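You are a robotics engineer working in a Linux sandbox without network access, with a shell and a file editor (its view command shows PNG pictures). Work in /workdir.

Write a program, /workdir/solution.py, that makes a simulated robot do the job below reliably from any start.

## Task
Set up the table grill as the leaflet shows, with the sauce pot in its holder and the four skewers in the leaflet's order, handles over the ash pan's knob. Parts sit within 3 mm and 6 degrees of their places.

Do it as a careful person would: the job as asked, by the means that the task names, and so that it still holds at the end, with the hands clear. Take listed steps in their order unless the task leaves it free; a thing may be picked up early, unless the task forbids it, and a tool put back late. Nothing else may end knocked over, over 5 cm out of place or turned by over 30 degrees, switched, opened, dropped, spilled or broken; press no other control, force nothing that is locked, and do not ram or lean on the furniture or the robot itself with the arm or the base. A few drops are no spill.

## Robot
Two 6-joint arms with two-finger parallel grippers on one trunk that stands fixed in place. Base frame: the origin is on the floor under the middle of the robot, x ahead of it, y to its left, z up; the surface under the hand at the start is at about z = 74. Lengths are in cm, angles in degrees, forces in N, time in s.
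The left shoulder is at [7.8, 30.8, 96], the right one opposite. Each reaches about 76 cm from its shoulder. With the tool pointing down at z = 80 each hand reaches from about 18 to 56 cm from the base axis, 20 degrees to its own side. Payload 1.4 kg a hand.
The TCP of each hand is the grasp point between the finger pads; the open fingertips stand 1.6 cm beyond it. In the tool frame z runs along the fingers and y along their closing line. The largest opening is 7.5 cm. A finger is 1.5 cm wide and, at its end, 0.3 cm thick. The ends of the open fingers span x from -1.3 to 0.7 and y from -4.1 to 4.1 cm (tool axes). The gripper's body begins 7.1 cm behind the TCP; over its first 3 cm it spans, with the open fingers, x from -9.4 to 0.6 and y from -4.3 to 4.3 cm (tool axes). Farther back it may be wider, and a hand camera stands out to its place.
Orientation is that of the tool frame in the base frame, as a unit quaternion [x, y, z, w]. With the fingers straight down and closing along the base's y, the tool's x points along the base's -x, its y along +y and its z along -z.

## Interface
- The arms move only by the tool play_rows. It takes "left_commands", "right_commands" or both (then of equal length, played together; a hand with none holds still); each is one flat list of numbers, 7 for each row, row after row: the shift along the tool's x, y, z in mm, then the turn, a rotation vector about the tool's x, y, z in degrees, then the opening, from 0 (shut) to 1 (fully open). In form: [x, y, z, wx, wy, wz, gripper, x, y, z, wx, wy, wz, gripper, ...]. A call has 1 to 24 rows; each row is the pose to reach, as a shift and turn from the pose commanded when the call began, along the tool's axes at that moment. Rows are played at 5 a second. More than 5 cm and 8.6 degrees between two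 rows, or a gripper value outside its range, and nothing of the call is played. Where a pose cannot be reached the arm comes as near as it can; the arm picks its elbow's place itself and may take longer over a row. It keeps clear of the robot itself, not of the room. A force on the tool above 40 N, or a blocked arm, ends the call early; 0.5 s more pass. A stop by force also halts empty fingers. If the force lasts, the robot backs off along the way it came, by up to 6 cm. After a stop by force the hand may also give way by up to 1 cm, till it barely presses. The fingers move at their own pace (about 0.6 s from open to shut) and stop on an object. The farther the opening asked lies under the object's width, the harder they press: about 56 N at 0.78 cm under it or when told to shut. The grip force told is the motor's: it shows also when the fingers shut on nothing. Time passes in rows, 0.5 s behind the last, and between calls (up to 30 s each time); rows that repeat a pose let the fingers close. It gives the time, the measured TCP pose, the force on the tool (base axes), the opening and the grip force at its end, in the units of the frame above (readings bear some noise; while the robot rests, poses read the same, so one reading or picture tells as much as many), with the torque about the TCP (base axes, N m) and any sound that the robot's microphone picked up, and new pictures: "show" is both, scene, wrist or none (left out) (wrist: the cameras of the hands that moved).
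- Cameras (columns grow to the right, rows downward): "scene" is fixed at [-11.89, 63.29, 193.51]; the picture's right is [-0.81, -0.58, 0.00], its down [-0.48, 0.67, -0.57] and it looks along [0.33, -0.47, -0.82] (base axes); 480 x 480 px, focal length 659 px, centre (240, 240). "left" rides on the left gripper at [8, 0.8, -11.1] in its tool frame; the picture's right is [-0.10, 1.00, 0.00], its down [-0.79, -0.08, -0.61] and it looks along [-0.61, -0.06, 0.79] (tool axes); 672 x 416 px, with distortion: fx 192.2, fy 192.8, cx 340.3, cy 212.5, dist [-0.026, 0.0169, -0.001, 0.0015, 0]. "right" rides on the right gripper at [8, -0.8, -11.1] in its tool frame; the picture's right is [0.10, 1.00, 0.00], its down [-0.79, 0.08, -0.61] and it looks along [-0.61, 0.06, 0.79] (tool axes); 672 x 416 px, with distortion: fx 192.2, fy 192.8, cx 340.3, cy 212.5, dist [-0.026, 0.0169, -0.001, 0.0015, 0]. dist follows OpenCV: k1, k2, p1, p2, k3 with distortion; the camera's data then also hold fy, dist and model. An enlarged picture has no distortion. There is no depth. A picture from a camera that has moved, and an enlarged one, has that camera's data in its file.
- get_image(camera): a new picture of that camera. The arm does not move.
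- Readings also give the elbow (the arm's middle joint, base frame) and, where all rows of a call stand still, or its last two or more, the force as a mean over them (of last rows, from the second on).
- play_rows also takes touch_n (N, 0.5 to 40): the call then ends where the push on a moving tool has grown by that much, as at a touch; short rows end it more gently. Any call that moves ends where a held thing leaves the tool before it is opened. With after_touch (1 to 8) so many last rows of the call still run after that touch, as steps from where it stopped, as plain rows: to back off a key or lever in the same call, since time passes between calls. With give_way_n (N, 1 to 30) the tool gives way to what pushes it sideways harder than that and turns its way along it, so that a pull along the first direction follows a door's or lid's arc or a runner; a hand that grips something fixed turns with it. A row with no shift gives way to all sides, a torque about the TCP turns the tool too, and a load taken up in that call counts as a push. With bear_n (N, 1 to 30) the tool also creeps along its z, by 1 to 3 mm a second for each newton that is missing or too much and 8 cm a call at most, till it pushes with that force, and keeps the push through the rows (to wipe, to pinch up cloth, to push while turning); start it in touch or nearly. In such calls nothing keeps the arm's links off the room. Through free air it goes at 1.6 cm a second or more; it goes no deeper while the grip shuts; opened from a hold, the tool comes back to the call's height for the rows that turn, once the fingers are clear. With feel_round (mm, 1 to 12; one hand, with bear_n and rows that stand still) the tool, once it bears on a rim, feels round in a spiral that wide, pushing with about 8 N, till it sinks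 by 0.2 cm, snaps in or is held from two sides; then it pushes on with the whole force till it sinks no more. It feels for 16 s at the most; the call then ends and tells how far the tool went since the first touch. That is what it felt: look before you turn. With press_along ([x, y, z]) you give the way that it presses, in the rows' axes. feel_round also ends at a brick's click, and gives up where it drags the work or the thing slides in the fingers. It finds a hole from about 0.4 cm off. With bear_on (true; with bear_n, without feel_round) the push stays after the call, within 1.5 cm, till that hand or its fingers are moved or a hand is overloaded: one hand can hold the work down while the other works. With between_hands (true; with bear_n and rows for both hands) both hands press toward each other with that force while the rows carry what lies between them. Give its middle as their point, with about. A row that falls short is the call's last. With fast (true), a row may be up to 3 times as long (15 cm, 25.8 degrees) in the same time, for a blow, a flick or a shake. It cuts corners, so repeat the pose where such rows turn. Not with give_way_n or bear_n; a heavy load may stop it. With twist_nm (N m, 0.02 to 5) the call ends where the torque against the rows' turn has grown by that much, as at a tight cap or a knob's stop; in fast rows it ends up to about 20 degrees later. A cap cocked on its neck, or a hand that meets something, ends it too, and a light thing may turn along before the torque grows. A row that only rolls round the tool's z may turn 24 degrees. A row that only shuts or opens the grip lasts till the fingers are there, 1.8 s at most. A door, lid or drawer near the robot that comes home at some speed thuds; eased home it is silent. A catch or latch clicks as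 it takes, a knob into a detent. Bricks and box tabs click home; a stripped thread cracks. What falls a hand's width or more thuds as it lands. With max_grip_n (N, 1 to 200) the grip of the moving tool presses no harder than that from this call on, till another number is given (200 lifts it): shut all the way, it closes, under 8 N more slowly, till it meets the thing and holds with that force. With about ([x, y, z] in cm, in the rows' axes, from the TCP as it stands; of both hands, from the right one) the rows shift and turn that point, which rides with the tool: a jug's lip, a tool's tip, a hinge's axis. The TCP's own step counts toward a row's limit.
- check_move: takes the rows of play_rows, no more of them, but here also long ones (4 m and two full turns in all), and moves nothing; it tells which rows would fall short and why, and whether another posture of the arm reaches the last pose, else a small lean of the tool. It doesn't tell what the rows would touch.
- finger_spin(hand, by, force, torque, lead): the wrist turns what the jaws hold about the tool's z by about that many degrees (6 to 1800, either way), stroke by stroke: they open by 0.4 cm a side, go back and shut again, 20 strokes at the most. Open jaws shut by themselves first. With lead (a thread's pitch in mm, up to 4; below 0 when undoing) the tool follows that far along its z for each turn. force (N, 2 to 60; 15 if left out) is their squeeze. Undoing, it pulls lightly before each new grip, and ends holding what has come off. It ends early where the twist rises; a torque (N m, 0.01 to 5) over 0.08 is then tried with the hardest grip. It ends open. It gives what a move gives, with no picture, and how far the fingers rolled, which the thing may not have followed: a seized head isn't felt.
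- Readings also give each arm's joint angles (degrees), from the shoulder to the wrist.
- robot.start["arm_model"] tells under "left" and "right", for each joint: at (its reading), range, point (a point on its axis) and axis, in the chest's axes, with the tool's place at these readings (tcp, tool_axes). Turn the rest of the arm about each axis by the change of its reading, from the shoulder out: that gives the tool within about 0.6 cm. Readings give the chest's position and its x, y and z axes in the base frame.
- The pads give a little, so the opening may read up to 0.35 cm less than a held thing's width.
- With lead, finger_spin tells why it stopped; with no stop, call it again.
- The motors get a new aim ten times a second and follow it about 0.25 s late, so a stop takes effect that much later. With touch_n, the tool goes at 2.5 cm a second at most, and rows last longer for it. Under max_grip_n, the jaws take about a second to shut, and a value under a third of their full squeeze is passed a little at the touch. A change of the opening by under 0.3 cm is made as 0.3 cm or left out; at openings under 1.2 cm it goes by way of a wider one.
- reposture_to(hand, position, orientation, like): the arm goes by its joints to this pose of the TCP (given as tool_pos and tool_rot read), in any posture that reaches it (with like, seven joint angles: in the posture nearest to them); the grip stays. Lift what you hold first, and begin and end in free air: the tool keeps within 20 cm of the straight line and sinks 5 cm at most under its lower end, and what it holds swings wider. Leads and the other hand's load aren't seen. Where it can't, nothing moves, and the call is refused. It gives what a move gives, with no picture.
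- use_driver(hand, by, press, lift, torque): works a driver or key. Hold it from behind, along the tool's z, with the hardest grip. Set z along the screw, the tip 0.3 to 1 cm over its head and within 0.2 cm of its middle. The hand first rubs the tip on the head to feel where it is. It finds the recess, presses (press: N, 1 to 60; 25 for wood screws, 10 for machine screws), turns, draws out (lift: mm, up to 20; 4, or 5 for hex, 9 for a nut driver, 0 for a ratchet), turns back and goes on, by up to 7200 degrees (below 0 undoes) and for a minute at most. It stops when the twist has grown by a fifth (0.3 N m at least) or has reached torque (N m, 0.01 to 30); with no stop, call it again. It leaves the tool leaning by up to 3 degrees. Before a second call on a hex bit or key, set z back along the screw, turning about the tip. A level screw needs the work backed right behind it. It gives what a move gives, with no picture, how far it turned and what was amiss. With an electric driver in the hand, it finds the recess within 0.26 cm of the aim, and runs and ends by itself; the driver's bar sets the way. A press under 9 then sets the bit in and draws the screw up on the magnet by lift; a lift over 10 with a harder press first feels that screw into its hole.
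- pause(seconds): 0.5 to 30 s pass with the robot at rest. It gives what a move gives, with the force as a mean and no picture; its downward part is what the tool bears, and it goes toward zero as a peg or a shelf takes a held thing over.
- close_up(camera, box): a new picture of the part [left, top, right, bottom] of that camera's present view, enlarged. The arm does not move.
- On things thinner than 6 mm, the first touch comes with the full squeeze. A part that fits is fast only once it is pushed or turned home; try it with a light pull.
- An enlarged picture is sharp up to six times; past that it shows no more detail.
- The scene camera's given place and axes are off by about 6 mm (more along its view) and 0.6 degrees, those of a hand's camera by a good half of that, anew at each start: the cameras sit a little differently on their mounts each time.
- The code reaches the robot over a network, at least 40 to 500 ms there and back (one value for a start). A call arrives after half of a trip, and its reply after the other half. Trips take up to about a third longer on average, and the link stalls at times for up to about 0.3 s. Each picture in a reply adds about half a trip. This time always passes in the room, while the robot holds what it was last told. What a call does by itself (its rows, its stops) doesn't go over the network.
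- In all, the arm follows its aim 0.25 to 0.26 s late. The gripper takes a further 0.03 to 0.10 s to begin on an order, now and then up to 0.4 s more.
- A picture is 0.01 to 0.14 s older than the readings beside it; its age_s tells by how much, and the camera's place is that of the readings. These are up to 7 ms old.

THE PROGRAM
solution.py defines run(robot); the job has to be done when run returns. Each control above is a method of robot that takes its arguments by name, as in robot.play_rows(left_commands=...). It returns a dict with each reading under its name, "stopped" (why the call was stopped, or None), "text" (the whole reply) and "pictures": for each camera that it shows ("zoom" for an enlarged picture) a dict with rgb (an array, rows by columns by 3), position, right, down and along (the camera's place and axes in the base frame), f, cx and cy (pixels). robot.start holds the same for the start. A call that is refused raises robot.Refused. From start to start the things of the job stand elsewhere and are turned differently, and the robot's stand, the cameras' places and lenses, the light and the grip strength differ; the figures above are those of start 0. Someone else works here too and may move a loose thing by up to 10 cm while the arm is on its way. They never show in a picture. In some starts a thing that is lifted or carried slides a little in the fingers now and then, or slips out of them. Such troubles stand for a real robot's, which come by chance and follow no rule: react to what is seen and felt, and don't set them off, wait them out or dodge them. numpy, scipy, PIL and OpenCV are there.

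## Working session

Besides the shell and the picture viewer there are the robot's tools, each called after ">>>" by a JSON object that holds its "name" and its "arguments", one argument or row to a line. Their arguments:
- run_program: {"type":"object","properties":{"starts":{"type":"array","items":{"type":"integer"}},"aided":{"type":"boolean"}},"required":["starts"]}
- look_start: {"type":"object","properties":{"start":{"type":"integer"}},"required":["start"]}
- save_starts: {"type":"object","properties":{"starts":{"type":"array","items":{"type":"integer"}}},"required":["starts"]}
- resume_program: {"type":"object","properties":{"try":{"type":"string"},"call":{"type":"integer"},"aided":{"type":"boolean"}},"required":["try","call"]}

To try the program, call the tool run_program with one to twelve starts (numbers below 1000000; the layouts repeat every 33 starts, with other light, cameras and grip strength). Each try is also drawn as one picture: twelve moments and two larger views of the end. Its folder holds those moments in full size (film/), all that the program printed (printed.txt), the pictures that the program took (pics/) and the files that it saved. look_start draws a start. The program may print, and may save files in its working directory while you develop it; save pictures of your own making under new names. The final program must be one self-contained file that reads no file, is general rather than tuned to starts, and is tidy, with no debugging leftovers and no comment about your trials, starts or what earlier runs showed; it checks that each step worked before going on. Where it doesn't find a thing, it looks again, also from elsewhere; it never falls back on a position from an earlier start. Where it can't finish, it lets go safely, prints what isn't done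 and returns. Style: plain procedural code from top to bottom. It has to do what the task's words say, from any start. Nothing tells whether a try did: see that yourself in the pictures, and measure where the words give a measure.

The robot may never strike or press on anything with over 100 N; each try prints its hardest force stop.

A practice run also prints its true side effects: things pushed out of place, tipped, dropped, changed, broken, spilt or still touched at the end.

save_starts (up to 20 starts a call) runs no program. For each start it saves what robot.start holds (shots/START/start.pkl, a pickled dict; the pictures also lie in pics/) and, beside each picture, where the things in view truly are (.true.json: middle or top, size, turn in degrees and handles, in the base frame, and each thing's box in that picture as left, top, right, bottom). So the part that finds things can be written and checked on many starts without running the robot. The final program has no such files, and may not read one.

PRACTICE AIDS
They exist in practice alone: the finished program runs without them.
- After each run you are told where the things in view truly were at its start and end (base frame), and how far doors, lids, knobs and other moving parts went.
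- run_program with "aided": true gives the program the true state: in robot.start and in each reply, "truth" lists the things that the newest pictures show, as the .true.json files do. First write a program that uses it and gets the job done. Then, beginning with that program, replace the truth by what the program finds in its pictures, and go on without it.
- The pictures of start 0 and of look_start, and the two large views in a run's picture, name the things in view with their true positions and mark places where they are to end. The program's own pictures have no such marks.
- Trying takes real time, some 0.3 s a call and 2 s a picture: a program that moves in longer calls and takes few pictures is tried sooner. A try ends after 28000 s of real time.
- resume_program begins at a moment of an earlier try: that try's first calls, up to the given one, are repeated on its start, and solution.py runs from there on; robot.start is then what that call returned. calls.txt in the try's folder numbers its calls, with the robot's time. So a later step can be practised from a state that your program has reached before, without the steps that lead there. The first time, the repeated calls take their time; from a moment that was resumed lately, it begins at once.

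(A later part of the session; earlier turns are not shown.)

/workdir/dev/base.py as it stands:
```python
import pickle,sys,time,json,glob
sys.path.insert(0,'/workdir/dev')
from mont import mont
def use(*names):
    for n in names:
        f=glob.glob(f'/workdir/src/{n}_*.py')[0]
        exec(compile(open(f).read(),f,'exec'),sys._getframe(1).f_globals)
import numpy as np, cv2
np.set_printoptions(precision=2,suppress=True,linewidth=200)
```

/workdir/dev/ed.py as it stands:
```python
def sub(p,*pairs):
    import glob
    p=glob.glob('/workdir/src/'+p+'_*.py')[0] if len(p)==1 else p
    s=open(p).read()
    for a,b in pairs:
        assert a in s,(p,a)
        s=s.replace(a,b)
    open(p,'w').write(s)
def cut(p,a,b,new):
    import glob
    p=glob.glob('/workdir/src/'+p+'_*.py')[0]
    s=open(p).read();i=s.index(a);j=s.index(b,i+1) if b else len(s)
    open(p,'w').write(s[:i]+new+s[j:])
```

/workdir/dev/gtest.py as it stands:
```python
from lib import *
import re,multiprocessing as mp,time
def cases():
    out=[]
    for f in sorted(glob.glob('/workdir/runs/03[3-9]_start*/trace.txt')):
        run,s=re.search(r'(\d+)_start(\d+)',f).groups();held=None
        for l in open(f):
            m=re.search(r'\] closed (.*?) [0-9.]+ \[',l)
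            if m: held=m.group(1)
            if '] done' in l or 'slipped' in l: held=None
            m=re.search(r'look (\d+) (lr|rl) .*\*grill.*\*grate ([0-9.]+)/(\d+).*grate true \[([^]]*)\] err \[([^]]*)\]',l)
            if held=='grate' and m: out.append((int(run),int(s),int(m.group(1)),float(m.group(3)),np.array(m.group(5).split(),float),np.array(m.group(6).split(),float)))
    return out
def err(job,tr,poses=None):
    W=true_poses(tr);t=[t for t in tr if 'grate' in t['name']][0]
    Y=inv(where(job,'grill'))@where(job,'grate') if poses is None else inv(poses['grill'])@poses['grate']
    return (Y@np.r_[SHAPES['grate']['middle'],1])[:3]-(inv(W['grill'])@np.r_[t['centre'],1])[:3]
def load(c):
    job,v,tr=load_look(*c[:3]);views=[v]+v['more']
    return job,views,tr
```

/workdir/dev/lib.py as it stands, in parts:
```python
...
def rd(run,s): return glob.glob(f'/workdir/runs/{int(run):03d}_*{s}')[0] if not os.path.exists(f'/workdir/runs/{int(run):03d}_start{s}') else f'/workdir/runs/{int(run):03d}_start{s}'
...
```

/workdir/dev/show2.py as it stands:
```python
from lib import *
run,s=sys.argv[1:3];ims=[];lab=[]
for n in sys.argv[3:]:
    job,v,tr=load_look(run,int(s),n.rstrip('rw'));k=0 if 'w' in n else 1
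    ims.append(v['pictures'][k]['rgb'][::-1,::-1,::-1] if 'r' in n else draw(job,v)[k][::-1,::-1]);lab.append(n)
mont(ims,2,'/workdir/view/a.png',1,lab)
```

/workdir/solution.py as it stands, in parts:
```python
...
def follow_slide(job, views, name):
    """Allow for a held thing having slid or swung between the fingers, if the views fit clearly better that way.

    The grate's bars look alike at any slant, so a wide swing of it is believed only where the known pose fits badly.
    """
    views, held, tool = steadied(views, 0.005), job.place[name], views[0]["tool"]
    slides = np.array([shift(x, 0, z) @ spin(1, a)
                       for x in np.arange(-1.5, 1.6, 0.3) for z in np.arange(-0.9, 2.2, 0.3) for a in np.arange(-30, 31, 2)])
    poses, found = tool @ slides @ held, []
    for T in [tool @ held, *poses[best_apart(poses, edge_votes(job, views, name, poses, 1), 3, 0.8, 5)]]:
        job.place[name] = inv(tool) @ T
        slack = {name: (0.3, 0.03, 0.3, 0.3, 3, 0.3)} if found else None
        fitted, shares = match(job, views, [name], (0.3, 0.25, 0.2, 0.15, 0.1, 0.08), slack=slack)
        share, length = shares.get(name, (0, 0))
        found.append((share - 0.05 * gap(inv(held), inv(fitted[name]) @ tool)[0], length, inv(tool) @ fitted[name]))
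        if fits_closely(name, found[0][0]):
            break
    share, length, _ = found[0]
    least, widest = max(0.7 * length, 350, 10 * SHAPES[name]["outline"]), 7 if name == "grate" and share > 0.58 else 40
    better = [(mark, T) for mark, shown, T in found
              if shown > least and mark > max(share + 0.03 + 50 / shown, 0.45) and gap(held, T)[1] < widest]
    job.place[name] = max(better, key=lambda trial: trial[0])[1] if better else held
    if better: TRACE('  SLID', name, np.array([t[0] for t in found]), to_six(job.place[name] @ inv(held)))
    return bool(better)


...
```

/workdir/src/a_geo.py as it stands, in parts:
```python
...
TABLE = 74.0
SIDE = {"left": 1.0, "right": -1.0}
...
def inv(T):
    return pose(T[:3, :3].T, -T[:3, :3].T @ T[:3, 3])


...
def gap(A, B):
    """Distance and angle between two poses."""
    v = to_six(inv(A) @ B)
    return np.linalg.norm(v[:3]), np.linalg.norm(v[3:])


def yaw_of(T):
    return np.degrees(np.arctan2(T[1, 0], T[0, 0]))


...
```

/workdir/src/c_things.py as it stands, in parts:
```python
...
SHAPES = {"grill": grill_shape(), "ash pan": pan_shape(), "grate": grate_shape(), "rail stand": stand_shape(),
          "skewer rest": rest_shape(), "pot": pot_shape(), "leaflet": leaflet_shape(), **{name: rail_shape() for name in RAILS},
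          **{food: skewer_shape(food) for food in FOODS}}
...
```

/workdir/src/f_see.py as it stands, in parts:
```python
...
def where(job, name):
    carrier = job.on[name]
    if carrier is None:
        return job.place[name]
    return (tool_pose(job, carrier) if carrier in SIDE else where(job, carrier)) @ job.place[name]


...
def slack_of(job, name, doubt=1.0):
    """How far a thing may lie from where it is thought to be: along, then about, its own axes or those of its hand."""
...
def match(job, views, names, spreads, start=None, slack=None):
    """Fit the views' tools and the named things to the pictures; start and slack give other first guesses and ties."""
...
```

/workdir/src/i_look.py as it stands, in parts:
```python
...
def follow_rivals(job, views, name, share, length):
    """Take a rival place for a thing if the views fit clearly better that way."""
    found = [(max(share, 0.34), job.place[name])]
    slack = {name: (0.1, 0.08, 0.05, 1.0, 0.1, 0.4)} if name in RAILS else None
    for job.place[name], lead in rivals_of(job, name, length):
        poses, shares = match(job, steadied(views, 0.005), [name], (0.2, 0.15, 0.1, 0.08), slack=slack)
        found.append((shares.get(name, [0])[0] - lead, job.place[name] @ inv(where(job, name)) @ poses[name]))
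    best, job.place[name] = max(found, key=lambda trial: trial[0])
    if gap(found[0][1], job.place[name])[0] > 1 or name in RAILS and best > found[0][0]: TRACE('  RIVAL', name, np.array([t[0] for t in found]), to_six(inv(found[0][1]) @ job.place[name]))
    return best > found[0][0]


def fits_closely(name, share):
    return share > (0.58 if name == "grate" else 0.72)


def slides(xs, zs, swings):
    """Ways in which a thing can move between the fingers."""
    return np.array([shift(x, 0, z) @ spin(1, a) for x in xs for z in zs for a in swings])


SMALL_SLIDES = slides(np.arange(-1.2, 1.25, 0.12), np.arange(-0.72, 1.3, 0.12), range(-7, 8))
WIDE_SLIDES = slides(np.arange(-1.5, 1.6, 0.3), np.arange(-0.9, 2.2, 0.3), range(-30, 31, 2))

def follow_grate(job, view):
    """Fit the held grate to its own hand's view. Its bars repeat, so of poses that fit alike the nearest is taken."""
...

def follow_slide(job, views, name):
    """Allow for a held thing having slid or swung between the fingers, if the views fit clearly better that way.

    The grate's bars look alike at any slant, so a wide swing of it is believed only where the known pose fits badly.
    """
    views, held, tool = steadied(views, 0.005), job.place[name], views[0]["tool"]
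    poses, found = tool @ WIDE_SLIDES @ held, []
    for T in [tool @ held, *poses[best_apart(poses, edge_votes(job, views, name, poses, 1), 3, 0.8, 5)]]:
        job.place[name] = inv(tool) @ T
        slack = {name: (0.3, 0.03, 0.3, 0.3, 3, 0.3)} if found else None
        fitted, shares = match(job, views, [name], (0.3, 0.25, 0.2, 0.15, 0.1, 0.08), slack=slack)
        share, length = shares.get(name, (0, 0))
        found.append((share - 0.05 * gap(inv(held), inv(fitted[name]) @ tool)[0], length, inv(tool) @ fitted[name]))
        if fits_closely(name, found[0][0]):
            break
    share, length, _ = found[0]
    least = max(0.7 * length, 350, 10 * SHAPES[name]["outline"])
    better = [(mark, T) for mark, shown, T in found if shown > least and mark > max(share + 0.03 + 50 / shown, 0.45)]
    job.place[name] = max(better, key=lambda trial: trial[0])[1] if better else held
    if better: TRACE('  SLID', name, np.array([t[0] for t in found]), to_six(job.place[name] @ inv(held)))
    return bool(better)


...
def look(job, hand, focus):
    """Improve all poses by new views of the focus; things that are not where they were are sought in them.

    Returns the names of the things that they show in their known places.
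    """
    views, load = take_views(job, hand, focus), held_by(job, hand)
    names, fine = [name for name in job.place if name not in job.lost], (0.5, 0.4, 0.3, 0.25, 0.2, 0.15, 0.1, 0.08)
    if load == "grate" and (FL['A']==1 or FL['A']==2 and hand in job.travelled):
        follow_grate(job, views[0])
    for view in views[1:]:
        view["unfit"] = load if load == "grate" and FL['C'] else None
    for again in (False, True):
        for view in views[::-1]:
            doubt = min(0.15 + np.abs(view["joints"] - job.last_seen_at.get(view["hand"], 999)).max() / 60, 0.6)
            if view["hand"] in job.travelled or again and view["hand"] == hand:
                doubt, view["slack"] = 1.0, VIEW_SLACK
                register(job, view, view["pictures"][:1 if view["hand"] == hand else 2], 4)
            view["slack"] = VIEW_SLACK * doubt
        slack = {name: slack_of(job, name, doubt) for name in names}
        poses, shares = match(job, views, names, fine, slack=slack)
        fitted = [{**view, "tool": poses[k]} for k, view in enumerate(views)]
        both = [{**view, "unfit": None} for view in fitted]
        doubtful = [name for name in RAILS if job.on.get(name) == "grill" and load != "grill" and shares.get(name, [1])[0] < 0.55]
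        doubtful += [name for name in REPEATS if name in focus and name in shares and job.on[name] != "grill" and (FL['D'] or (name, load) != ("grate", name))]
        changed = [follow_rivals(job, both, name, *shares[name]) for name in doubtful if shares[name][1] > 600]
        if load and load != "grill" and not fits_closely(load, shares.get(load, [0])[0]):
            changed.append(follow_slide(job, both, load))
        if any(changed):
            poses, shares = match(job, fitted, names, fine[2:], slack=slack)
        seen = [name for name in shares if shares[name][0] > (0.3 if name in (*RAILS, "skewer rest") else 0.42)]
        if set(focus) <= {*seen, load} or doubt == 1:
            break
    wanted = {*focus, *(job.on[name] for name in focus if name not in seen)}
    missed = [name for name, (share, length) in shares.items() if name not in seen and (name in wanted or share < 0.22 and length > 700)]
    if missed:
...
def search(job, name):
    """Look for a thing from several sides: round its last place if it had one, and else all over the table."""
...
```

```bash
cd /workdir; cat /tmp/gr.txt | grep -E "==|looks|sequences"; grep -nE "locate (rail stand|first rail|second rail)" runs/037_start234/trace.txt | head -24 | cut -c1-170; grep -E "rail " runs/037_start234/trace.txt | grep -E " look " | head -14 | cut -c1-220
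```

```text
== 2201
looks above the rim 166 |x|>0.3: 41 >0.9: 14 |y|>0.25: 34 |z|>0.35 3 median [0.09 0.08 0.09] time 0.9
looks inside 154 |x|>0.2: 32 |y|>0.2: 24 median [0.05 0.07 0.08]
sequences 65 bad 24
== 2211
looks above the rim 166 |x|>0.3: 15 >0.9: 0 |y|>0.25: 2 |z|>0.35 0 median [0.09 0.04 0.07] time 0.6
looks inside 154 |x|>0.2: 30 |y|>0.2: 5 median [0.08 0.05 0.08]
sequences 65 bad 10
== 2301
looks above the rim 166 |x|>0.3: 32 >0.9: 5 |y|>0.25: 32 |z|>0.35 8 median [0.07 0.08 0.09] time 0.9
looks inside 154 |x|>0.2: 28 |y|>0.2: 31 median [0.06 0.06 0.08]
sequences 65 bad 25
== 2311
looks above the rim 166 |x|>0.3: 15 >0.9: 1 |y|>0.25: 2 |z|>0.35 1 median [0.09 0.04 0.07] time 0.6
looks inside 154 |x|>0.2: 31 |y|>0.2: 6 median [0.08 0.05 0.08]
sequences 65 bad 12
== 0311
looks above the rim 166 |x|>0.3: 12 >0.9: 0 |y|>0.25: 5 |z|>0.35 0 median [0.09 0.04 0.07] time 0.6
looks inside 154 |x|>0.2: 26 |y|>0.2: 7 median [0.08 0.05 0.08]
sequences 65 bad 11
16:[25 55 100]   locate rail stand share 0.76 colour 0.70 length 2220 [41.23 44.64 74.  ] 6
17:[25 55 101]   locate rail stand share 0.63 colour 0.62 length 2323 [43.38 44.83 74.  ] 6
18:[25 55 101]   locate rail stand share 0.66 colour 0.64 length 2201 [38.77 44.38 74.  ] 6
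34:[25 55 167]   locate first rail share 0.63 colour 0.50 length 1681 [41.28 42.5  74.5 ] 6
35:[25 55 168]   locate first rail share 0.54 colour 0.50 length 1595 [40.8  47.06 74.5 ] 6
36:[25 55 170]   locate second rail share 0.54 colour 0.50 length 1566 [40.79 47.07 74.52] 6
89:[87 230 450]   locate rail stand share 0.51 colour 0.59 length 1362 [41.87 49.88 74.  ] 6
90:[87 230 450]   locate rail stand share 0.57 colour 0.47 length 1157 [42.98 47.35 74.  ] 6
91:[87 230 450]   locate rail stand share 0.34 colour 0.68 length 1121 [42.21 50.24 74.  ] -177
222:[296 717 1035]   locate second rail share 0.39 colour 0.50 length 2252 [42.14 48.49 74.39] 1
223:[296 717 1035]   locate second rail share 0.32 colour 0.50 length 2220 [41.33 53.19 74.38] 2
227:[303 733 1051]   locate second rail share 0.40 colour 0.50 length 1752 [41.85 46.97 74.38] 3
228:[303 733 1051]   locate second rail share 0.10 colour 0.50 length 1730 [42.02 52.14 74.39] 2
230:[308 742 1060]   locate second rail share 0.32 colour 0.50 length 1845 [41.79 46.28 74.38] 3
231:[308 742 1060]   locate second rail share 0.10 colour 0.50 length 1631 [40.48 52.41 74.38] 8
233:[313 752 1071]   locate second rail share 0.45 colour 0.50 length 1496 [41.52 46.61 74.38] 3
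234:[313 752 1071]   locate second rail share 0.11 colour 0.50 length 1760 [41.51 51.81 74.38] 1
236:[321 770 1085]   locate second rail share 0.00 colour 0.50 length 0 [41.53 47.93 74.38] 2
237:[321 770 1085]   locate second rail share 0.00 colour 0.50 length 0 [41.35 52.32 74.38] 2
239:[327 781 1096]   locate second rail share 0.14 colour 0.50 length 391 [41.7  47.74 74.38] 3
240:[327 781 1096]   locate second rail share 0.14 colour 0.50 length 411 [41.31 52.23 74.38] 1
242:[335 802 1114]   locate second rail share 0.21 colour 0.50 length 2146 [42.26 48.08 74.39] 4
243:[335 802 1114]   locate second rail share 0.14 colour 0.50 length 2215 [41.48 52.77 74.38] 1
245:[340 813 1124]   locate second rail share 0.00 colour 0.50 length 0 [41.53 47.93 74.38] 2
[32 99 289] look 1 rl corr 0.63 2.3 *grill 0.70/13604 rail  0.43/713 first 0.44/489 secon 0.42/442 
[87 230 449] look 12 l corr 0.11 0.3 *ash p 0.63/6233 rail  0.21/974 first 0.21/1121 
[99 262 492] look 14 l corr 0.12 0.8 *ash p 0.72/5962 rail  0.34/221 grate 0.34/6955 
[115 310 534] look 16 r corr 0.20 0.6 *ash p 0.50/6211 rail  0.35/313 first 0.26/309 
[119 320 542] look 17 r corr 0.07 0.5 *ash p 0.44/6197 rail  0.30/308 first 0.25/277 
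[124 333 552] look 18 r corr 0.23 0.8 *ash p 0.47/7384 rail  0.12/494 first 0.20/277 
[139 366 598] look 20 rl corr 0.24 0.6 *grill 0.70/5748 *ash p 0.69/10391 rail  0.45/236 first 0.36/491 secon 0.40/246  | ash pan true [ -0.32 -15.03   5.4 ] err [ 0.05 -0.15 -0.09] yaw -0.3 tilt 0 est 0.1
[161 404 651] look 24 rl corr 0.15 0.8 *grill 0.70/7852 *ash p 0.69/6454 rail  0.29/491 first 0.44/245 peppe 0.48/349  | ash pan true [-0.2  -5.63  2.8 ] err [ 0.18 -0.02 -0.  ] yaw -0.1 tilt 0 est 0.0
[188 476 710] look 28 l corr 0.81 2.2 rail  0.49/345 *grate 0.73/13699 leafl 0.47/729 
[193 488 720] look 29 l corr 0.13 0.9 rail  0.08/285 *grate 0.78/14472 leafl 0.46/507 
[243 596 875] look 37 rl corr 0.60 0.4 *grill 0.73/10107 *ash p 0.59/2872 rail  0.29/501 *grate 0.63/12051 first 0.36/747 secon 0.04/608 peppe 0.49/978  | ash pan true [-0.17 -2.18  2.8 ] err [-0.    0.02 -0.  ] yaw 0.0 
[250 618 893] look 38 l corr 0.55 0.8 rail  0.19/686 *first 0.32/1295 secon 0.04/2262 
[253 624 898] look 39 l corr 0.07 0.1 rail  0.06/639 *first 0.39/2373 secon 0.02/2304 
[257 633 906] look 40 l corr 0.01 0.1 rail  0.07/629 *first 0.35/2595 secon 0.08/2550 
```

```bash
cd /workdir; sed -n '/== 2211/,/== 2301/p;/== 0311/,$p' /tmp/gr.txt | grep "^("; cat > /tmp/a.py <<'E'
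from lib import *
for n in (1,5,11,12,13,14,28,38):
    st,v,tr=pickle.load(open(rd(37,234)+f"/look{n}.pkl","rb"));job=SimpleNamespace(**st)
    print(n,[(t['name'],t['centre'],t['yaw'] if 'yaw' in t else '') for t in tr if 'rail' in t['name'] or t['name'] in('grill','table grill')],'| est',where(job,'rail stand')[:2,3],'%.0f'%yaw_of(where(job,'rail stand')))
E
dev/py /tmp/a.py | cut -c1-330; dev/py show2.py 37 234 12w 12 38w 38
```

```text
(33, 121, 47) 0.06/-0.10 -0.28/-0.06 -0.28/-0.01 -0.34/-0.04 [-0.09 -0.01 -0.01  0.   -0.34  0.05]
(33, 130, 45) -0.24/0.01 -0.32/-0.01 -0.21/-0.01 -0.29/-0.01 [-0.03  0.    0.17 -0.03  0.03 -0.01]
(33, 130, 61) 0.21/0.00 0.32/0.03 0.48/-0.03 0.27/-0.00 0.39/0.02 0.11/0.03 0.03/0.01 [ 0.01  0.   -0.26 -0.07  0.77 -0.03]
(34, 109, 38) 0.02/0.01 0.03/0.02 0.04/0.07 -0.06/0.15 -0.12/0.20 -0.04/0.27 [ 0.21  0.   -0.02 -0.06 -2.99  0.04]
(34, 122, 38) 0.10/-0.13 0.10/-0.06 -0.00/-0.02 0.06/0.19 0.23/0.45 0.02/0.33 0.04/0.32 [ 0.02  0.19 -0.1  -0.02 -1.81 -0.  ]
(35, 132, 33) 0.12/0.15 0.32/0.08 0.41/0.05 0.33/0.09 0.27/0.01 0.25/0.06 0.24/0.12 [-0.21 -0.   -0.12  0.11 -0.51 -0.23]
(36, 219, 34) -0.21/-0.05 0.32/-0.03 0.47/0.06 0.52/-0.00 0.30/0.08 1.64/0.09 1.52/0.01 [ 0.18  0.    2.36 -0.2  22.88  0.14]
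(36, 220, 37) 0.04/-0.02 0.38/-0.07 0.39/-0.03 0.47/-0.00 0.34/-0.08 0.35/0.04 [ 0.94 -0.   -0.64 -0.15 -1.59  0.01]
(36, 229, 38) 0.06/0.00 0.45/0.06 0.21/0.02 0.19/0.10 0.08/-0.03 0.01/-0.10 -0.05/0.03 [-0.06 -0.   -0.03 -0.07 -0.92 -0.04]
(37, 231, 40) 0.64/-0.09 0.37/0.01 0.33/0.02 0.23/0.06 0.28/0.00 0.15/0.05 0.16/0.05 [ 0.16  0.    0.09  0.09 -0.43  0.12]
(33, 121, 47) 0.06/-0.10 -0.29/-0.06 -0.30/-0.02 -0.35/-0.04 [-0.08 -0.01 -0.03 -0.09 -0.43  0.12]
(33, 130, 45) -0.24/0.01 -0.32/-0.01 -0.21/-0.01 -0.30/-0.01 [-0.02  0.    0.16 -0.08  0.02 -0.03]
(33, 130, 61) 0.20/0.00 0.32/0.03 0.47/-0.03 0.25/-0.00 0.38/0.02 0.07/0.04 0.03/0.01 [ 0.01  0.01 -0.27 -0.07  0.8  -0.02]
(34, 118, 37) 0.03/-0.02 0.00/0.01 0.07/0.04 0.43/0.04 0.67/0.07 [-0.12 -0.    0.49  0.11 -2.13 -0.3 ]
(34, 122, 38) 0.10/-0.13 0.10/-0.06 -0.03/-0.03 0.00/0.21 0.12/0.47 -0.01/0.34 0.03/0.32 [ 0.02  0.2  -0.1   0.07 -1.77 -0.05]
(35, 132, 33) 0.12/0.15 0.31/0.08 0.40/0.05 0.29/0.09 0.26/0.01 0.24/0.06 0.23/0.13 [-0.21 -0.   -0.12  0.16 -0.51 -0.25]
(36, 219, 34) -0.08/-0.09 0.54/-0.07 0.40/0.01 0.32/-0.05 0.08/-0.03 -0.06/0.06 -0.22/0.04 [ 0.3   0.15 -0.16 -0.47 -0.84  0.03]
(36, 227, 35) -0.28/0.55 -0.38/0.46 -0.17/0.43 -0.31/0.44 -0.40/0.43 -0.16/0.60 -0.01/0.40 [-0.11  0.39 -0.08  0.12 13.91 -0.41]
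(36, 229, 38) 0.05/-0.00 0.44/0.05 0.21/0.02 0.20/0.10 0.09/-0.04 0.02/-0.10 -0.06/0.03 [-0.05 -0.   -0.04 -0.11 -0.9  -0.05]
(37, 231, 40) 0.64/-0.10 0.39/0.01 0.35/0.01 0.23/0.05 0.27/0.00 0.15/0.05 0.17/0.05 [ 0.16  0.    0.1   0.19 -0.45  0.16]
(37, 236, 36) -0.27/-0.03 -0.16/0.05 -0.10/-0.00 -0.19/0.13 -0.19/0.25 [ 0.04  0.    0.02 -0.03 -0.86  0.04]
1 [('table grill', [45.7, -3.5, 78.6], 178.0), ('notched rail', [40.7, 46.9, 77.4], 6.0), ('notched rail', [41.1, 42.5, 77.4], 6.0), ('rail stand', [40.9, 44.7, 75.0], -84.0)] | est [41.16 44.42] 6
5 [('table grill', [47.1, -6.8, 78.6], -127.0), ('notched rail', [40.7, 46.9, 77.4], 6.0), ('notched rail', [41.1, 42.5, 77.4], 6.0), ('rail stand', [40.9, 44.7, 75.0], -84.0)] | est [41.16 44.42] 6
11 [('table grill', [45.4, -9.9, 78.6], -60.0), ('notched rail', [40.7, 46.9, 77.4], 6.0), ('notched rail', [41.1, 42.5, 77.4], 6.0), ('rail stand', [40.9, 44.7, 75.0], -84.0)] | est [41.09 44.44] 6
12 [('table grill', [45.4, -9.9, 78.6], -60.0), ('notched rail', [40.7, 46.9, 77.4], 6.0), ('notched rail', [41.1, 42.5, 77.4], 6.0), ('rail stand', [40.9, 44.7, 75.0], -84.0)] | est [41.09 44.44] 6
13 [('table grill', [45.4, -9.9, 78.6], -60.0), ('notched rail', [40.7, 46.9, 77.4], 6.0), ('notched rail', [41.1, 42.5, 77.4], 6.0), ('rail stand', [40.9, 44.7, 75.0], -84.0)] | est [41.79 49.99] 6
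14 [('table grill', [45.4, -9.9, 78.6], -60.0), ('notched rail', [40.7, 46.9, 77.4], 6.0), ('notched rail', [41.1, 42.5, 77.4], 6.0), ('rail stand', [40.9, 44.7, 75.0], -84.0)] | est [41.79 49.99] 6
28 [('table grill', [45.4, -9.9, 78.6], -60.0), ('notched rail', [40.7, 46.9, 77.4], 6.0), ('notched rail', [41.1, 42.5, 77.4], 6.0), ('rail stand', [40.9, 44.7, 75.0], -84.0)] | est [41.82 49.56] 4
38 [('table grill', [45.4, -9.9, 78.6], -60.0), ('notched rail', [40.7, 46.9, 77.4], 6.0), ('notched rail', [41.1, 42.5, 77.4], 6.0), ('rail stand', [40.9, 44.7, 75.0], -84.0)] | est [41.82 49.56] 4
```

View /workdir/view/a.png

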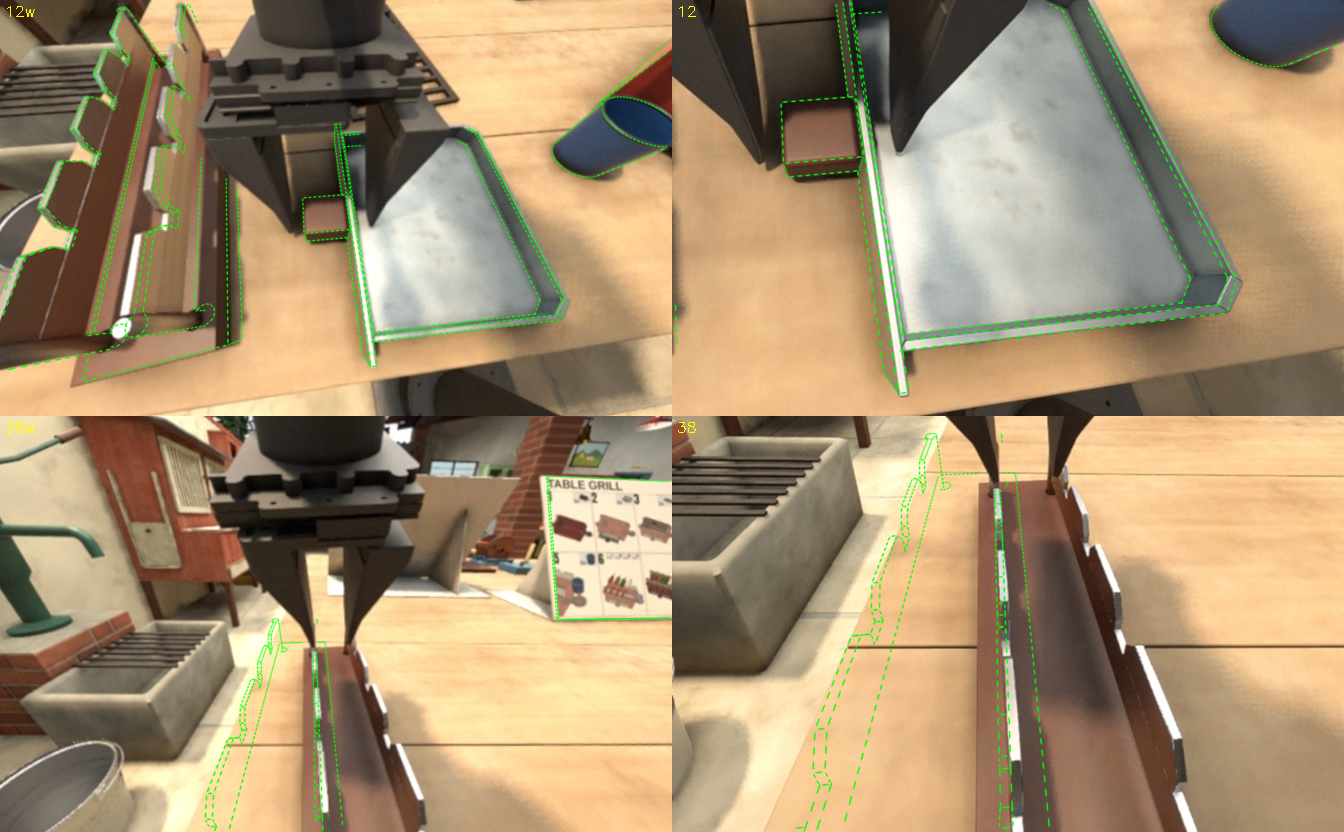

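```bash
cd /workdir; grep -n "def standing" -A6 src/g_plan.py; cat > /tmp/a.py <<'E'
import re,glob,collections
import numpy as np
A=collections.defaultdict(list)
for f in sorted(glob.glob('/workdir/runs/03[3-7]_start*/trace.txt')):
    L=open(f).read().split('\n');tag=f.split('/')[3]
    for i,l in enumerate(L):
        if '] look ' not in l: continue
        for foc,rack in ((r'\*(first|secon)','rail '),(r'\*(sausa|maize|peppe|chees)','skewe')):
            if re.search(foc,l) and '*grill' not in l and '*'+rack not in l:
                m=re.search(' '+rack+r' ([0-9.]+)/(\d+)',l)
                if m and float(m.group(1))<0.25: A[rack].append((tag,l.split()[4],m.group(1),m.group(2)))
        loc=[]
        for k in L[i+1:i+12]:
            if '  locate' in k: loc.append(re.sub(r'.*locate ','',k))
            elif 'legible' not in k: break
        if loc:
            nm=re.match(r'(.*?) share',loc[0]).group(1)
            if '*'+nm[:5] not in l:
                m=re.search(nm[:5]+r' ([0-9.]+/\d+)',l)
                print(tag,l.split()[4],nm,m and m.group(1),'->',' '.join(re.search(r'share ([0-9.]+)',x).group(1) for x in loc if x.startswith(nm)))
for k,v in A.items(): print(k,len(v),v)
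E
python3 /tmp/a.py | cut -c1-900
```

```text
28:def standing(job, leave=()):
29-    """The (name, pose) pairs of all things that no hand holds."""
30-    gone = [n for name in job.on if name in leave or job.on[name] in SIDE for n in with_load(job, name)]
31-    return [(name, where(job, name)) for name in job.place if name not in gone]
32-
33-
34-def wire(solids, step):
033_start111 20 rail stand 0.10/1042 -> 0.69 0.36 0.46
033_start115 12 grate 0.20/2667 -> 0.11 0.10 0.09
033_start152 34 leaflet 0.20/1105 -> 0.27 0.27 0.26
034_start112 23 grate 0.15/1196 -> 0.10 0.10 0.09
035_start122 79 rail stand 0.22/769 -> 0.48 0.50 0.51
035_start135 20 grate 0.08/1565 -> 0.08 0.10 0.05
035_start139 17 skewer rest 0.22/898 -> 0.35 0.28 0.31
035_start140 24 grate 0.20/1863 -> 0.12 0.12 0.15
036_start218 109 grill 0.13/980 -> 0.36 0.29 0.34
037_start234 12 rail stand 0.21/974 -> 0.51 0.57 0.34
037_start234 47 rail stand 0.02/761 -> 0.26 0.25 0.21
037_start238 30 grate 0.22/2765 -> 0.27 0.15 0.14
037_start244 26 grate 0.21/1341 -> 0.13 0.12 0.14
037_start250 6 grate 0.16/4196 -> 0.70 0.63 0.36
rail  6 [('033_start141', '41', '0.14', '536'), ('035_start122', '79', '0.22', '769'), ('037_start234', '38', '0.19', '686'), ('037_start234', '39', '0.06', '639'), ('037_start234', '40', '0.07', '629'), ('037_start234', '47', '0.02', '761')]
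```

```bash
cd /workdir; cat > /tmp/e.py <<'E'
from ed import *
cut('i','SMALL_SLIDES =','def follow_slide','''SLIDES = np.concatenate([slides(np.arange(-1.5, 1.6, 0.3), np.arange(-0.9, 2.2, 0.3), range(-30, 31, 2)),
                         slides(np.arange(-0.84, 0.9, 0.12), np.arange(-0.6, 0.9, 0.12), range(-5, 6))])


''')
sub('i',('WIDE_SLIDES','SLIDES'),('''    if load == "grate" and (FL['A']==1 or FL['A']==2 and hand in job.travelled):
        follow_grate(job, views[0])
''',''),('''return share > (0.58 if name == "grate" else 0.72)''','''return share > 0.72'''),
('''slack = {name: (0.3, 0.03, 0.3, 0.3, 3, 0.3)} if found else None''','''slack = {name: (0.3, slack_of(job, name)[1], 0.3, 0.3, 3, 0.3)} if found else None'''),
('''    least = max(0.7 * length, 350, 10 * SHAPES[name]["outline"])
    better = [(mark, T) for mark, shown, T in found if shown > least and mark > max(share + 0.03 + 50 / shown, 0.45)]
''','''    least, widest = max(0.7 * length, 350, 10 * SHAPES[name]["outline"]), 7 if name == "grate" and share > 0.58 else 40
    better = [(mark, T) for mark, shown, T in found
              if shown > least and mark > max(share + 0.03 + 50 / shown, 0.45) and gap(held, T)[1] < widest]
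'''),('follow_slide(job, both, load)',"follow_slide(job, both if FL['A'] else fitted, load)"))
E
dev/py /tmp/e.py; (for v in 1311 0311 1211; do echo == $v; dev/py greplay.py $v; done > /tmp/gr.txt 2>&1); cat /tmp/gr.txt
```

```text
== 1311
looks above the rim 166 |x|>0.3: 13 >0.9: 0 |y|>0.25: 5 |z|>0.35 1 median [0.09 0.04 0.07] time 0.6
looks inside 154 |x|>0.2: 24 |y|>0.2: 8 median [0.08 0.05 0.08]
sequences 65 bad 11
(33, 121, 47) 0.06/-0.10 -0.29/-0.06 -0.30/-0.02 -0.35/-0.04 [-0.08 -0.01 -0.03 -0.09 -0.43  0.12]
(33, 130, 45) -0.24/0.01 -0.32/-0.01 -0.21/-0.01 -0.30/-0.01 [-0.02  0.    0.16 -0.08  0.02 -0.03]
(33, 130, 61) 0.20/0.00 0.32/0.03 0.47/-0.03 0.25/-0.00 0.38/0.02 0.07/0.04 0.03/0.01 [ 0.01  0.01 -0.27 -0.07  0.8  -0.02]
(34, 122, 38) 0.10/-0.13 0.10/-0.06 -0.03/-0.03 0.00/0.21 0.12/0.47 -0.01/0.34 0.03/0.32 [ 0.02  0.2  -0.1   0.07 -1.77 -0.05]
(35, 132, 33) 0.12/0.15 0.31/0.08 0.40/0.05 0.29/0.09 0.26/0.01 0.24/0.06 0.23/0.13 [-0.21 -0.   -0.12  0.16 -0.51 -0.25]
(35, 134, 33) 0.21/-0.03 -0.07/0.03 -0.03/0.01 0.35/0.13 2.01/0.17 [-1.97  0.01  0.73  0.18 13.73 -0.1 ]
(36, 219, 34) -0.08/-0.09 0.54/-0.07 0.40/0.01 0.32/-0.05 0.08/-0.03 0.46/0.08 -0.07/0.00 [ 0.26  0.12 -0.11  0.03 -0.54 -0.06]
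(36, 227, 35) -0.46/0.58 -0.35/0.52 -0.05/0.56 0.04/0.61 -0.03/0.63 0.19/0.81 -0.69/0.68 [ 0.93  0.57 -0.04  0.04 21.5  -0.37]
(36, 229, 38) 0.05/-0.00 0.44/0.05 0.21/0.02 0.20/0.10 0.09/-0.04 0.02/-0.10 -0.06/0.03 [-0.05 -0.   -0.04 -0.11 -0.9  -0.05]
(37, 231, 40) 0.64/-0.10 0.39/0.01 0.35/0.01 0.23/0.05 0.27/0.00 0.15/0.05 0.17/0.05 [ 0.16  0.    0.1   0.19 -0.45  0.16]
(37, 236, 36) -0.27/-0.03 -0.16/0.05 -0.10/-0.00 -0.19/0.13 -0.19/0.25 [ 0.04  0.    0.02 -0.03 -0.86  0.04]
== 0311
looks above the rim 166 |x|>0.3: 13 >0.9: 0 |y|>0.25: 5 |z|>0.35 1 median [0.09 0.04 0.07] time 0.6
looks inside 154 |x|>0.2: 22 |y|>0.2: 8 median [0.07 0.05 0.08]
sequences 65 bad 10
(33, 121, 47) 0.06/-0.10 -0.29/-0.06 -0.30/-0.02 -0.35/-0.04 [-0.08 -0.01 -0.03 -0.09 -0.43  0.12]
(33, 130, 45) -0.24/0.01 -0.32/-0.01 -0.21/-0.01 -0.30/-0.01 [-0.02  0.    0.16 -0.08  0.02 -0.03]
(33, 130, 61) 0.20/0.00 0.32/0.03 0.47/-0.03 0.25/-0.00 0.38/0.02 0.07/0.04 0.03/0.01 [ 0.01  0.01 -0.27 -0.07  0.8  -0.02]
(34, 122, 38) 0.10/-0.13 0.10/-0.06 -0.03/-0.03 0.00/0.21 0.12/0.47 -0.01/0.34 0.03/0.32 [ 0.02  0.2  -0.1   0.07 -1.77 -0.05]
(35, 132, 33) 0.12/0.15 0.31/0.08 0.40/0.05 0.29/0.09 0.26/0.01 0.24/0.06 0.23/0.13 [-0.21 -0.   -0.12  0.16 -0.51 -0.25]
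(36, 219, 34) -0.08/-0.09 0.54/-0.07 0.40/0.01 0.32/-0.05 0.08/-0.03 0.42/0.08 -0.00/0.06 [-0.11  0.15  0.03 -0.37 17.24 -0.09]
(36, 227, 35) -0.46/0.58 -0.45/0.52 0.01/0.56 -0.02/0.57 -0.12/0.55 0.13/0.72 -0.76/0.61 [ 0.96  0.51 -0.11 -0.22 21.51 -0.55]
(36, 229, 38) 0.05/-0.00 0.44/0.05 0.21/0.02 0.20/0.10 0.09/-0.04 0.02/-0.10 -0.06/0.03 [-0.05 -0.   -0.04 -0.11 -0.9  -0.05]
(37, 231, 40) 0.64/-0.10 0.39/0.01 0.35/0.01 0.23/0.05 0.27/0.00 0.15/0.05 0.17/0.05 [ 0.16  0.    0.1   0.19 -0.45  0.16]
(37, 236, 36) -0.27/-0.03 -0.16/0.05 -0.10/-0.00 -0.19/0.13 -0.19/0.25 [ 0.04  0.    0.02 -0.03 -0.86  0.04]
== 1211
looks above the rim 166 |x|>0.3: 13 >0.9: 1 |y|>0.25: 4 |z|>0.35 1 median [0.09 0.04 0.07] time 0.6
looks inside 154 |x|>0.2: 22 |y|>0.2: 8 median [0.08 0.05 0.08]
sequences 65 bad 11
(33, 121, 47) 0.06/-0.10 -0.28/-0.06 -0.28/-0.01 -0.34/-0.04 [-0.09 -0.01 -0.01  0.   -0.34  0.05]
(33, 128, 43) -0.44/0.43 0.00/0.58 -0.07/0.51 -0.01/0.50 -0.02/0.41 -0.08/0.52 [ 0.62  0.4   0.79  1.12 -4.41  0.18]
(33, 130, 45) -0.24/0.01 -0.32/-0.01 -0.21/-0.01 -0.29/-0.01 [-0.03  0.    0.17 -0.03  0.03 -0.01]
(33, 130, 61) 0.21/0.00 0.31/0.03 0.40/-0.03 0.23/-0.00 0.37/0.02 0.09/0.03 0.03/0.01 [ 0.01  0.   -0.26 -0.04  0.77 -0.01]
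(34, 122, 38) 0.10/-0.13 0.10/-0.06 -0.02/-0.03 0.06/0.19 0.23/0.45 0.02/0.33 0.04/0.31 [ 0.01  0.19 -0.09  0.01 -1.84 -0.02]
(35, 132, 33) 0.12/0.16 0.33/0.08 0.41/0.05 0.33/0.09 0.27/0.01 0.24/0.06 0.23/0.13 [-0.21 -0.   -0.12  0.1  -0.51 -0.2 ]
(36, 219, 34) -0.08/-0.09 0.55/-0.07 0.46/0.02 0.43/-0.03 0.17/-0.01 1.53/-0.01 1.11/-0.04 [-0.38  0.01  1.49 -0.36 19.72  0.24]
(36, 227, 35) 0.03/0.09 -0.05/0.04 0.00/0.08 -0.02/0.06 -0.12/0.05 0.11/0.21 1.34/0.06 [-0.29  0.01  1.53  0.07 19.78 -0.22]
(36, 229, 38) 0.05/-0.01 0.45/0.06 0.21/0.02 0.19/0.10 0.08/-0.04 0.01/-0.10 -0.05/0.03 [-0.06 -0.   -0.03 -0.04 -0.92 -0.03]
(37, 231, 40) 0.64/-0.10 0.37/0.01 0.33/0.02 0.24/0.05 0.28/-0.00 0.15/0.05 0.16/0.05 [ 0.16  0.    0.09  0.06 -0.43  0.11]
(37, 236, 36) -0.28/-0.03 -0.15/0.06 -0.10/-0.00 -0.17/0.13 -0.18/0.25 [ 0.04  0.    0.03 -0.01 -0.83  0.02]
```

```bash
cd /workdir; cat > /tmp/e.py <<'E'
from ed import *
sub('i',('''        found.append((shares.get(name, [0])[0] - lead, job.place[name] @ inv(where(job, name)) @ poses[name]))''',
'''        carrier = poses[0] if job.on[name] in SIDE else where(job, name) @ inv(job.place[name])
        found.append((shares.get(name, [0])[0] - lead, inv(carrier) @ poses[name]))'''))
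E
dev/py /tmp/e.py; (for v in 1001 0011 0311; do echo == $v; dev/py greplay.py $v; done > /tmp/gr.txt 2>&1); cat /tmp/gr.txt
```

```text
== 1001
looks above the rim 166 |x|>0.3: 24 >0.9: 1 |y|>0.25: 0 |z|>0.35 1 median [0.05 0.04 0.08] time 0.8
looks inside 154 |x|>0.2: 8 |y|>0.2: 1 median [0.04 0.04 0.08]
sequences 65 bad 8
(33, 121, 34) 0.58/0.06 0.39/0.10 0.32/0.08 0.35/0.09 0.47/0.07 0.42/0.05 0.61/0.17 [ 0.47  0.03  0.37 -0.2  -2.62  0.04]
(33, 130, 45) -0.24/0.02 -0.33/0.01 -0.20/-0.01 -0.30/-0.01 [-0.01 -0.    0.13 -0.3  -0.12 -0.09]
(33, 130, 61) 0.11/0.01 0.38/0.04 0.40/-0.02 0.21/0.03 0.09/0.02 0.04/0.05 -0.03/0.01 [ 0.03  0.02 -0.27  0.1   0.47 -0.03]
(34, 122, 38) 0.49/0.00 0.32/0.09 0.45/0.01 0.66/-0.12 2.76/0.07 0.88/0.07 0.93/0.10 [-0.04  0.01  0.04 -0.3  -2.29 -0.08]
(35, 138, 39) 0.39/0.16 0.37/0.18 -0.06/0.06 -0.04/0.02 -0.04/0.01 -0.11/-0.02 -0.09/-0.05 [-0.12  0.01 -0.2   0.29 -0.42  0.2 ]
(36, 227, 35) -0.11/0.09 -0.04/0.04 -0.02/0.05 0.00/0.05 -0.06/0.02 0.15/0.22 -0.70/0.12 [ 0.93  0.   -0.06  0.03 21.47 -0.36]
(37, 231, 40) 0.73/0.03 0.55/0.13 0.50/0.12 0.47/0.17 0.49/0.14 0.47/0.09 0.44/0.16 [ 0.15  0.01  0.12  0.09 -0.61  0.1 ]
(37, 250, 33) -0.47/-0.19 -0.58/-0.03 -0.56/-0.02 -0.55/-0.07 -0.51/-0.02 -0.56/-0.00 -0.56/-0.04 [ 0.25 -0.02  0.07 -0.18 -0.76  0.09]
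== 0011
looks above the rim 166 |x|>0.3: 16 >0.9: 6 |y|>0.25: 0 |z|>0.35 1 median [0.09 0.04 0.07] time 0.6
looks inside 154 |x|>0.2: 25 |y|>0.2: 5 median [0.08 0.04 0.08]
sequences 65 bad 12
(33, 121, 34) 1.64/0.19 1.66/0.05 1.64/0.03 1.77/0.02 1.75/0.03 1.70/0.02 1.84/0.07 [-0.88  0.03  1.57 -0.21 -2.61  0.04]
(33, 121, 47) 0.04/-0.08 -0.29/-0.04 -0.29/0.00 -0.35/-0.02 [-0.08  0.01 -0.03 -0.01 -0.37  0.11]
(33, 130, 45) -0.24/0.02 -0.32/0.00 -0.21/-0.01 -0.30/-0.01 [-0.02  0.01  0.16 -0.08  0.03 -0.03]
(33, 130, 61) 0.20/0.01 0.32/0.04 0.48/-0.02 0.28/0.01 0.40/0.02 0.09/0.04 0.03/0.00 [ 0.01  0.   -0.27 -0.08  0.76 -0.06]
(34, 122, 38) 0.09/-0.12 0.10/-0.06 -0.03/-0.03 0.56/0.01 0.82/0.34 0.16/0.11 0.16/0.12 [-0.03  0.    0.02 -0.05 -2.22  0.03]
(35, 132, 33) 0.13/0.14 0.31/0.07 0.28/0.05 0.21/0.08 0.17/-0.00 0.22/0.07 0.22/0.12 [-0.21 -0.02 -0.12  0.12 -0.51 -0.22]
(36, 219, 34) -0.08/-0.07 0.54/-0.06 0.39/0.02 0.31/-0.04 0.08/-0.02 0.44/-0.08 1.77/-0.10 [-1.06  0.01  1.15 -0.32 -1.11  0.28]
(36, 227, 35) 0.01/0.11 -0.06/0.05 -0.01/0.08 -0.03/0.06 -0.14/0.05 0.09/0.21 1.28/0.05 [-0.27 -0.01  1.48  0.04 19.79 -0.24]
(36, 229, 38) 0.05/-0.00 0.44/0.06 0.20/0.02 0.18/0.10 0.08/-0.04 0.01/-0.10 -0.06/0.02 [-0.06 -0.   -0.04 -0.17 -0.9  -0.05]
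(37, 218, 30) 0.02/-0.07 -0.02/0.01 0.01/0.01 -0.06/-0.04 -0.14/-0.01 -1.65/0.00 [ 0.65  0.01 -0.87 -0.03 25.72 -0.16]
(37, 231, 40) 0.64/-0.09 0.39/0.01 0.35/0.01 0.23/0.06 0.27/0.00 0.15/0.04 0.17/0.05 [ 0.16  0.    0.09  0.27 -0.44  0.17]
(37, 236, 36) -0.27/-0.03 -0.16/0.06 -0.10/-0.00 -0.17/0.13 -0.17/0.26 [ 0.03  0.    0.02 -0.05 -0.81  0.04]
== 0311
looks above the rim 166 |x|>0.3: 11 >0.9: 0 |y|>0.25: 0 |z|>0.35 0 median [0.08 0.04 0.07] time 0.6
looks inside 154 |x|>0.2: 24 |y|>0.2: 5 median [0.07 0.05 0.08]
sequences 65 bad 9
(33, 121, 47) 0.04/-0.08 -0.29/-0.05 -0.30/-0.01 -0.35/-0.03 [-0.08  0.   -0.03 -0.08 -0.42  0.09]
(33, 130, 45) -0.24/0.01 -0.32/-0.01 -0.21/-0.01 -0.30/-0.01 [-0.02  0.    0.16 -0.08  0.02 -0.03]
(33, 130, 61) 0.20/0.00 0.32/0.03 0.47/-0.03 0.25/-0.00 0.38/0.02 0.05/0.03 0.02/0.01 [ 0.01  0.   -0.27 -0.1   0.77 -0.05]
(34, 122, 38) 0.10/-0.13 0.10/-0.06 -0.03/-0.03 0.57/0.01 0.84/0.35 0.15/0.12 0.16/0.12 [-0.03  0.01  0.02 -0.03 -2.22  0.02]
(35, 132, 33) 0.12/0.15 0.31/0.08 0.40/0.05 0.29/0.09 0.26/0.01 0.24/0.06 0.23/0.13 [-0.21 -0.   -0.12  0.16 -0.51 -0.25]
(36, 219, 34) -0.08/-0.09 0.54/-0.07 0.40/0.01 0.32/-0.05 0.08/-0.03 0.50/-0.07 -0.01/-0.09 [-0.1   0.01  0.03 -0.06 17.26  0.12]
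(36, 229, 38) 0.05/-0.00 0.44/0.05 0.21/0.02 0.20/0.10 0.09/-0.04 0.02/-0.10 -0.06/0.03 [-0.05 -0.   -0.04 -0.11 -0.9  -0.05]
(37, 231, 40) 0.64/-0.10 0.39/0.01 0.35/0.01 0.23/0.05 0.27/0.00 0.15/0.05 0.17/0.05 [ 0.16  0.    0.1   0.19 -0.45  0.16]
(37, 236, 36) -0.27/-0.03 -0.16/0.05 -0.10/-0.00 -0.19/0.13 -0.19/0.25 [ 0.04  0.    0.02 -0.03 -0.86  0.04]
```

```bash
cd /workdir; cat > /tmp/e.py <<'E'
from ed import *
sub('i',('''view["unfit"] = load if load == "grate" and FL['C'] else None''','''view["unfit"] = load if load == "grate" and FL['C'] and (FL['C']==1 or where(job, load)[2, 3] > TABLE + 8.8) else None'''))
E
dev/py /tmp/e.py; (for v in 0321 1321 1021; do echo == $v; dev/py greplay.py $v; done > /tmp/gr.txt 2>&1); cat /tmp/gr.txt
```

```text
== 0321
looks above the rim 166 |x|>0.3: 12 >0.9: 1 |y|>0.25: 0 |z|>0.35 1 median [0.08 0.04 0.07] time 0.5
looks inside 154 |x|>0.2: 7 |y|>0.2: 2 median [0.04 0.05 0.08]
sequences 65 bad 8
(33, 130, 45) -0.24/0.02 -0.33/-0.00 -0.12/-0.01 -0.29/-0.01 [-0.01  0.    0.12 -0.18 -0.16 -0.05]
(33, 130, 61) 0.20/0.00 0.32/0.03 0.47/-0.03 0.25/-0.00 0.38/0.02 0.05/0.03 0.02/0.01 [ 0.01  0.   -0.27 -0.1   0.77 -0.05]
(34, 122, 38) 0.10/-0.13 0.10/-0.06 -0.03/-0.05 0.08/-0.26 0.02/0.06 0.01/0.10 0.10/0.10 [-0.03 -0.    0.02  0.09 -2.2   0.14]
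(35, 132, 33) 0.12/0.15 0.31/0.08 0.40/0.05 0.29/0.09 -0.02/-0.05 0.02/-0.05 0.05/-0.02 [-0.21 -0.   -0.13  0.21 -0.51 -0.24]
(36, 219, 34) -0.08/-0.09 0.54/-0.07 0.40/0.01 0.32/-0.05 -0.06/-0.03 -0.04/-0.07 -0.08/-0.06 [ 0.2   0.    0.02 -0.16 -1.12  0.29]
(36, 227, 35) 0.00/0.10 -0.06/0.04 -0.00/0.08 0.01/0.04 -0.06/-0.00 0.14/0.21 1.28/0.06 [-0.27 -0.    1.49  0.13 19.78 -0.17]
(36, 229, 38) 0.05/-0.00 0.44/0.05 0.21/0.02 0.20/0.10 0.09/-0.04 0.02/-0.10 -0.06/0.01 [-0.05 -0.   -0.04 -0.11 -0.86 -0.04]
(37, 231, 40) 0.64/-0.10 0.39/0.01 0.35/0.01 0.23/0.05 0.27/0.00 0.15/0.05 0.17/0.05 [ 0.16  0.    0.1   0.19 -0.45  0.16]
== 1321
looks above the rim 166 |x|>0.3: 11 >0.9: 0 |y|>0.25: 0 |z|>0.35 0 median [0.08 0.04 0.07] time 0.5
looks inside 154 |x|>0.2: 7 |y|>0.2: 2 median [0.04 0.05 0.08]
sequences 65 bad 7
(33, 130, 45) -0.24/0.02 -0.33/-0.00 -0.12/-0.01 -0.29/-0.01 [-0.01  0.    0.12 -0.18 -0.16 -0.05]
(33, 130, 61) 0.20/0.00 0.32/0.03 0.47/-0.03 0.25/-0.00 0.38/0.02 0.05/0.03 0.02/0.01 [ 0.01  0.   -0.27 -0.1   0.77 -0.05]
(34, 122, 38) 0.10/-0.13 0.10/-0.06 -0.03/-0.05 0.08/-0.26 0.02/0.06 0.01/0.10 0.10/0.10 [-0.03 -0.    0.02  0.09 -2.2   0.14]
(35, 132, 33) 0.12/0.15 0.31/0.08 0.40/0.05 0.29/0.09 -0.02/-0.05 0.02/-0.05 0.05/-0.02 [-0.21 -0.   -0.13  0.21 -0.51 -0.24]
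(36, 219, 34) -0.08/-0.09 0.54/-0.07 0.40/0.01 0.32/-0.05 -0.06/-0.03 -0.04/-0.07 -0.08/-0.06 [ 0.2   0.    0.02 -0.16 -1.12  0.29]
(36, 229, 38) 0.05/-0.00 0.44/0.05 0.21/0.02 0.20/0.10 0.09/-0.04 0.02/-0.10 -0.06/0.01 [-0.05 -0.   -0.04 -0.11 -0.86 -0.04]
(37, 231, 40) 0.64/-0.10 0.39/0.01 0.35/0.01 0.23/0.05 0.27/0.00 0.15/0.05 0.17/0.05 [ 0.16  0.    0.1   0.19 -0.45  0.16]
== 1021
looks above the rim 166 |x|>0.3: 15 >0.9: 5 |y|>0.25: 0 |z|>0.35 0 median [0.09 0.04 0.07] time 0.5
looks inside 154 |x|>0.2: 4 |y|>0.2: 2 median [0.04 0.04 0.08]
sequences 65 bad 8
(33, 121, 34) 1.63/0.18 1.67/0.02 1.64/0.01 1.76/0.00 1.74/0.02 1.69/0.01 0.08/0.05 [ 0.46  0.01  0.39 -0.29 -2.72  0.06]
(33, 130, 45) -0.24/0.02 -0.33/0.01 -0.20/-0.01 -0.30/-0.01 [-0.01 -0.    0.13 -0.3  -0.12 -0.09]
(33, 130, 61) 0.20/0.01 0.32/0.04 0.48/-0.02 0.28/0.01 0.40/0.02 0.09/0.04 0.03/0.00 [ 0.01  0.   -0.27 -0.08  0.76 -0.06]
(34, 122, 38) 0.09/-0.12 0.10/-0.06 -0.03/-0.04 0.07/-0.25 0.03/0.06 0.03/0.09 0.11/0.10 [-0.03 -0.01  0.02  0.01 -2.21  0.1 ]
(35, 132, 33) 0.13/0.14 0.31/0.07 0.28/0.05 0.21/0.08 -0.04/-0.06 0.03/-0.06 0.05/-0.02 [-0.21 -0.02 -0.13  0.19 -0.51 -0.19]
(36, 219, 34) -0.08/-0.07 0.54/-0.06 0.39/0.02 0.31/-0.04 -0.07/-0.02 -0.04/-0.07 -0.08/-0.05 [ 0.2   0.02  0.01 -0.09 -1.14  0.38]
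(36, 229, 38) 0.05/-0.00 0.44/0.06 0.20/0.02 0.18/0.10 0.08/-0.04 0.01/-0.10 -0.06/0.00 [-0.05 -0.01 -0.04 -0.16 -0.85 -0.02]
(37, 231, 40) 0.64/-0.09 0.39/0.01 0.35/0.01 0.23/0.06 0.27/0.00 0.15/0.04 0.17/0.05 [ 0.16  0.    0.09  0.27 -0.44  0.17]
```

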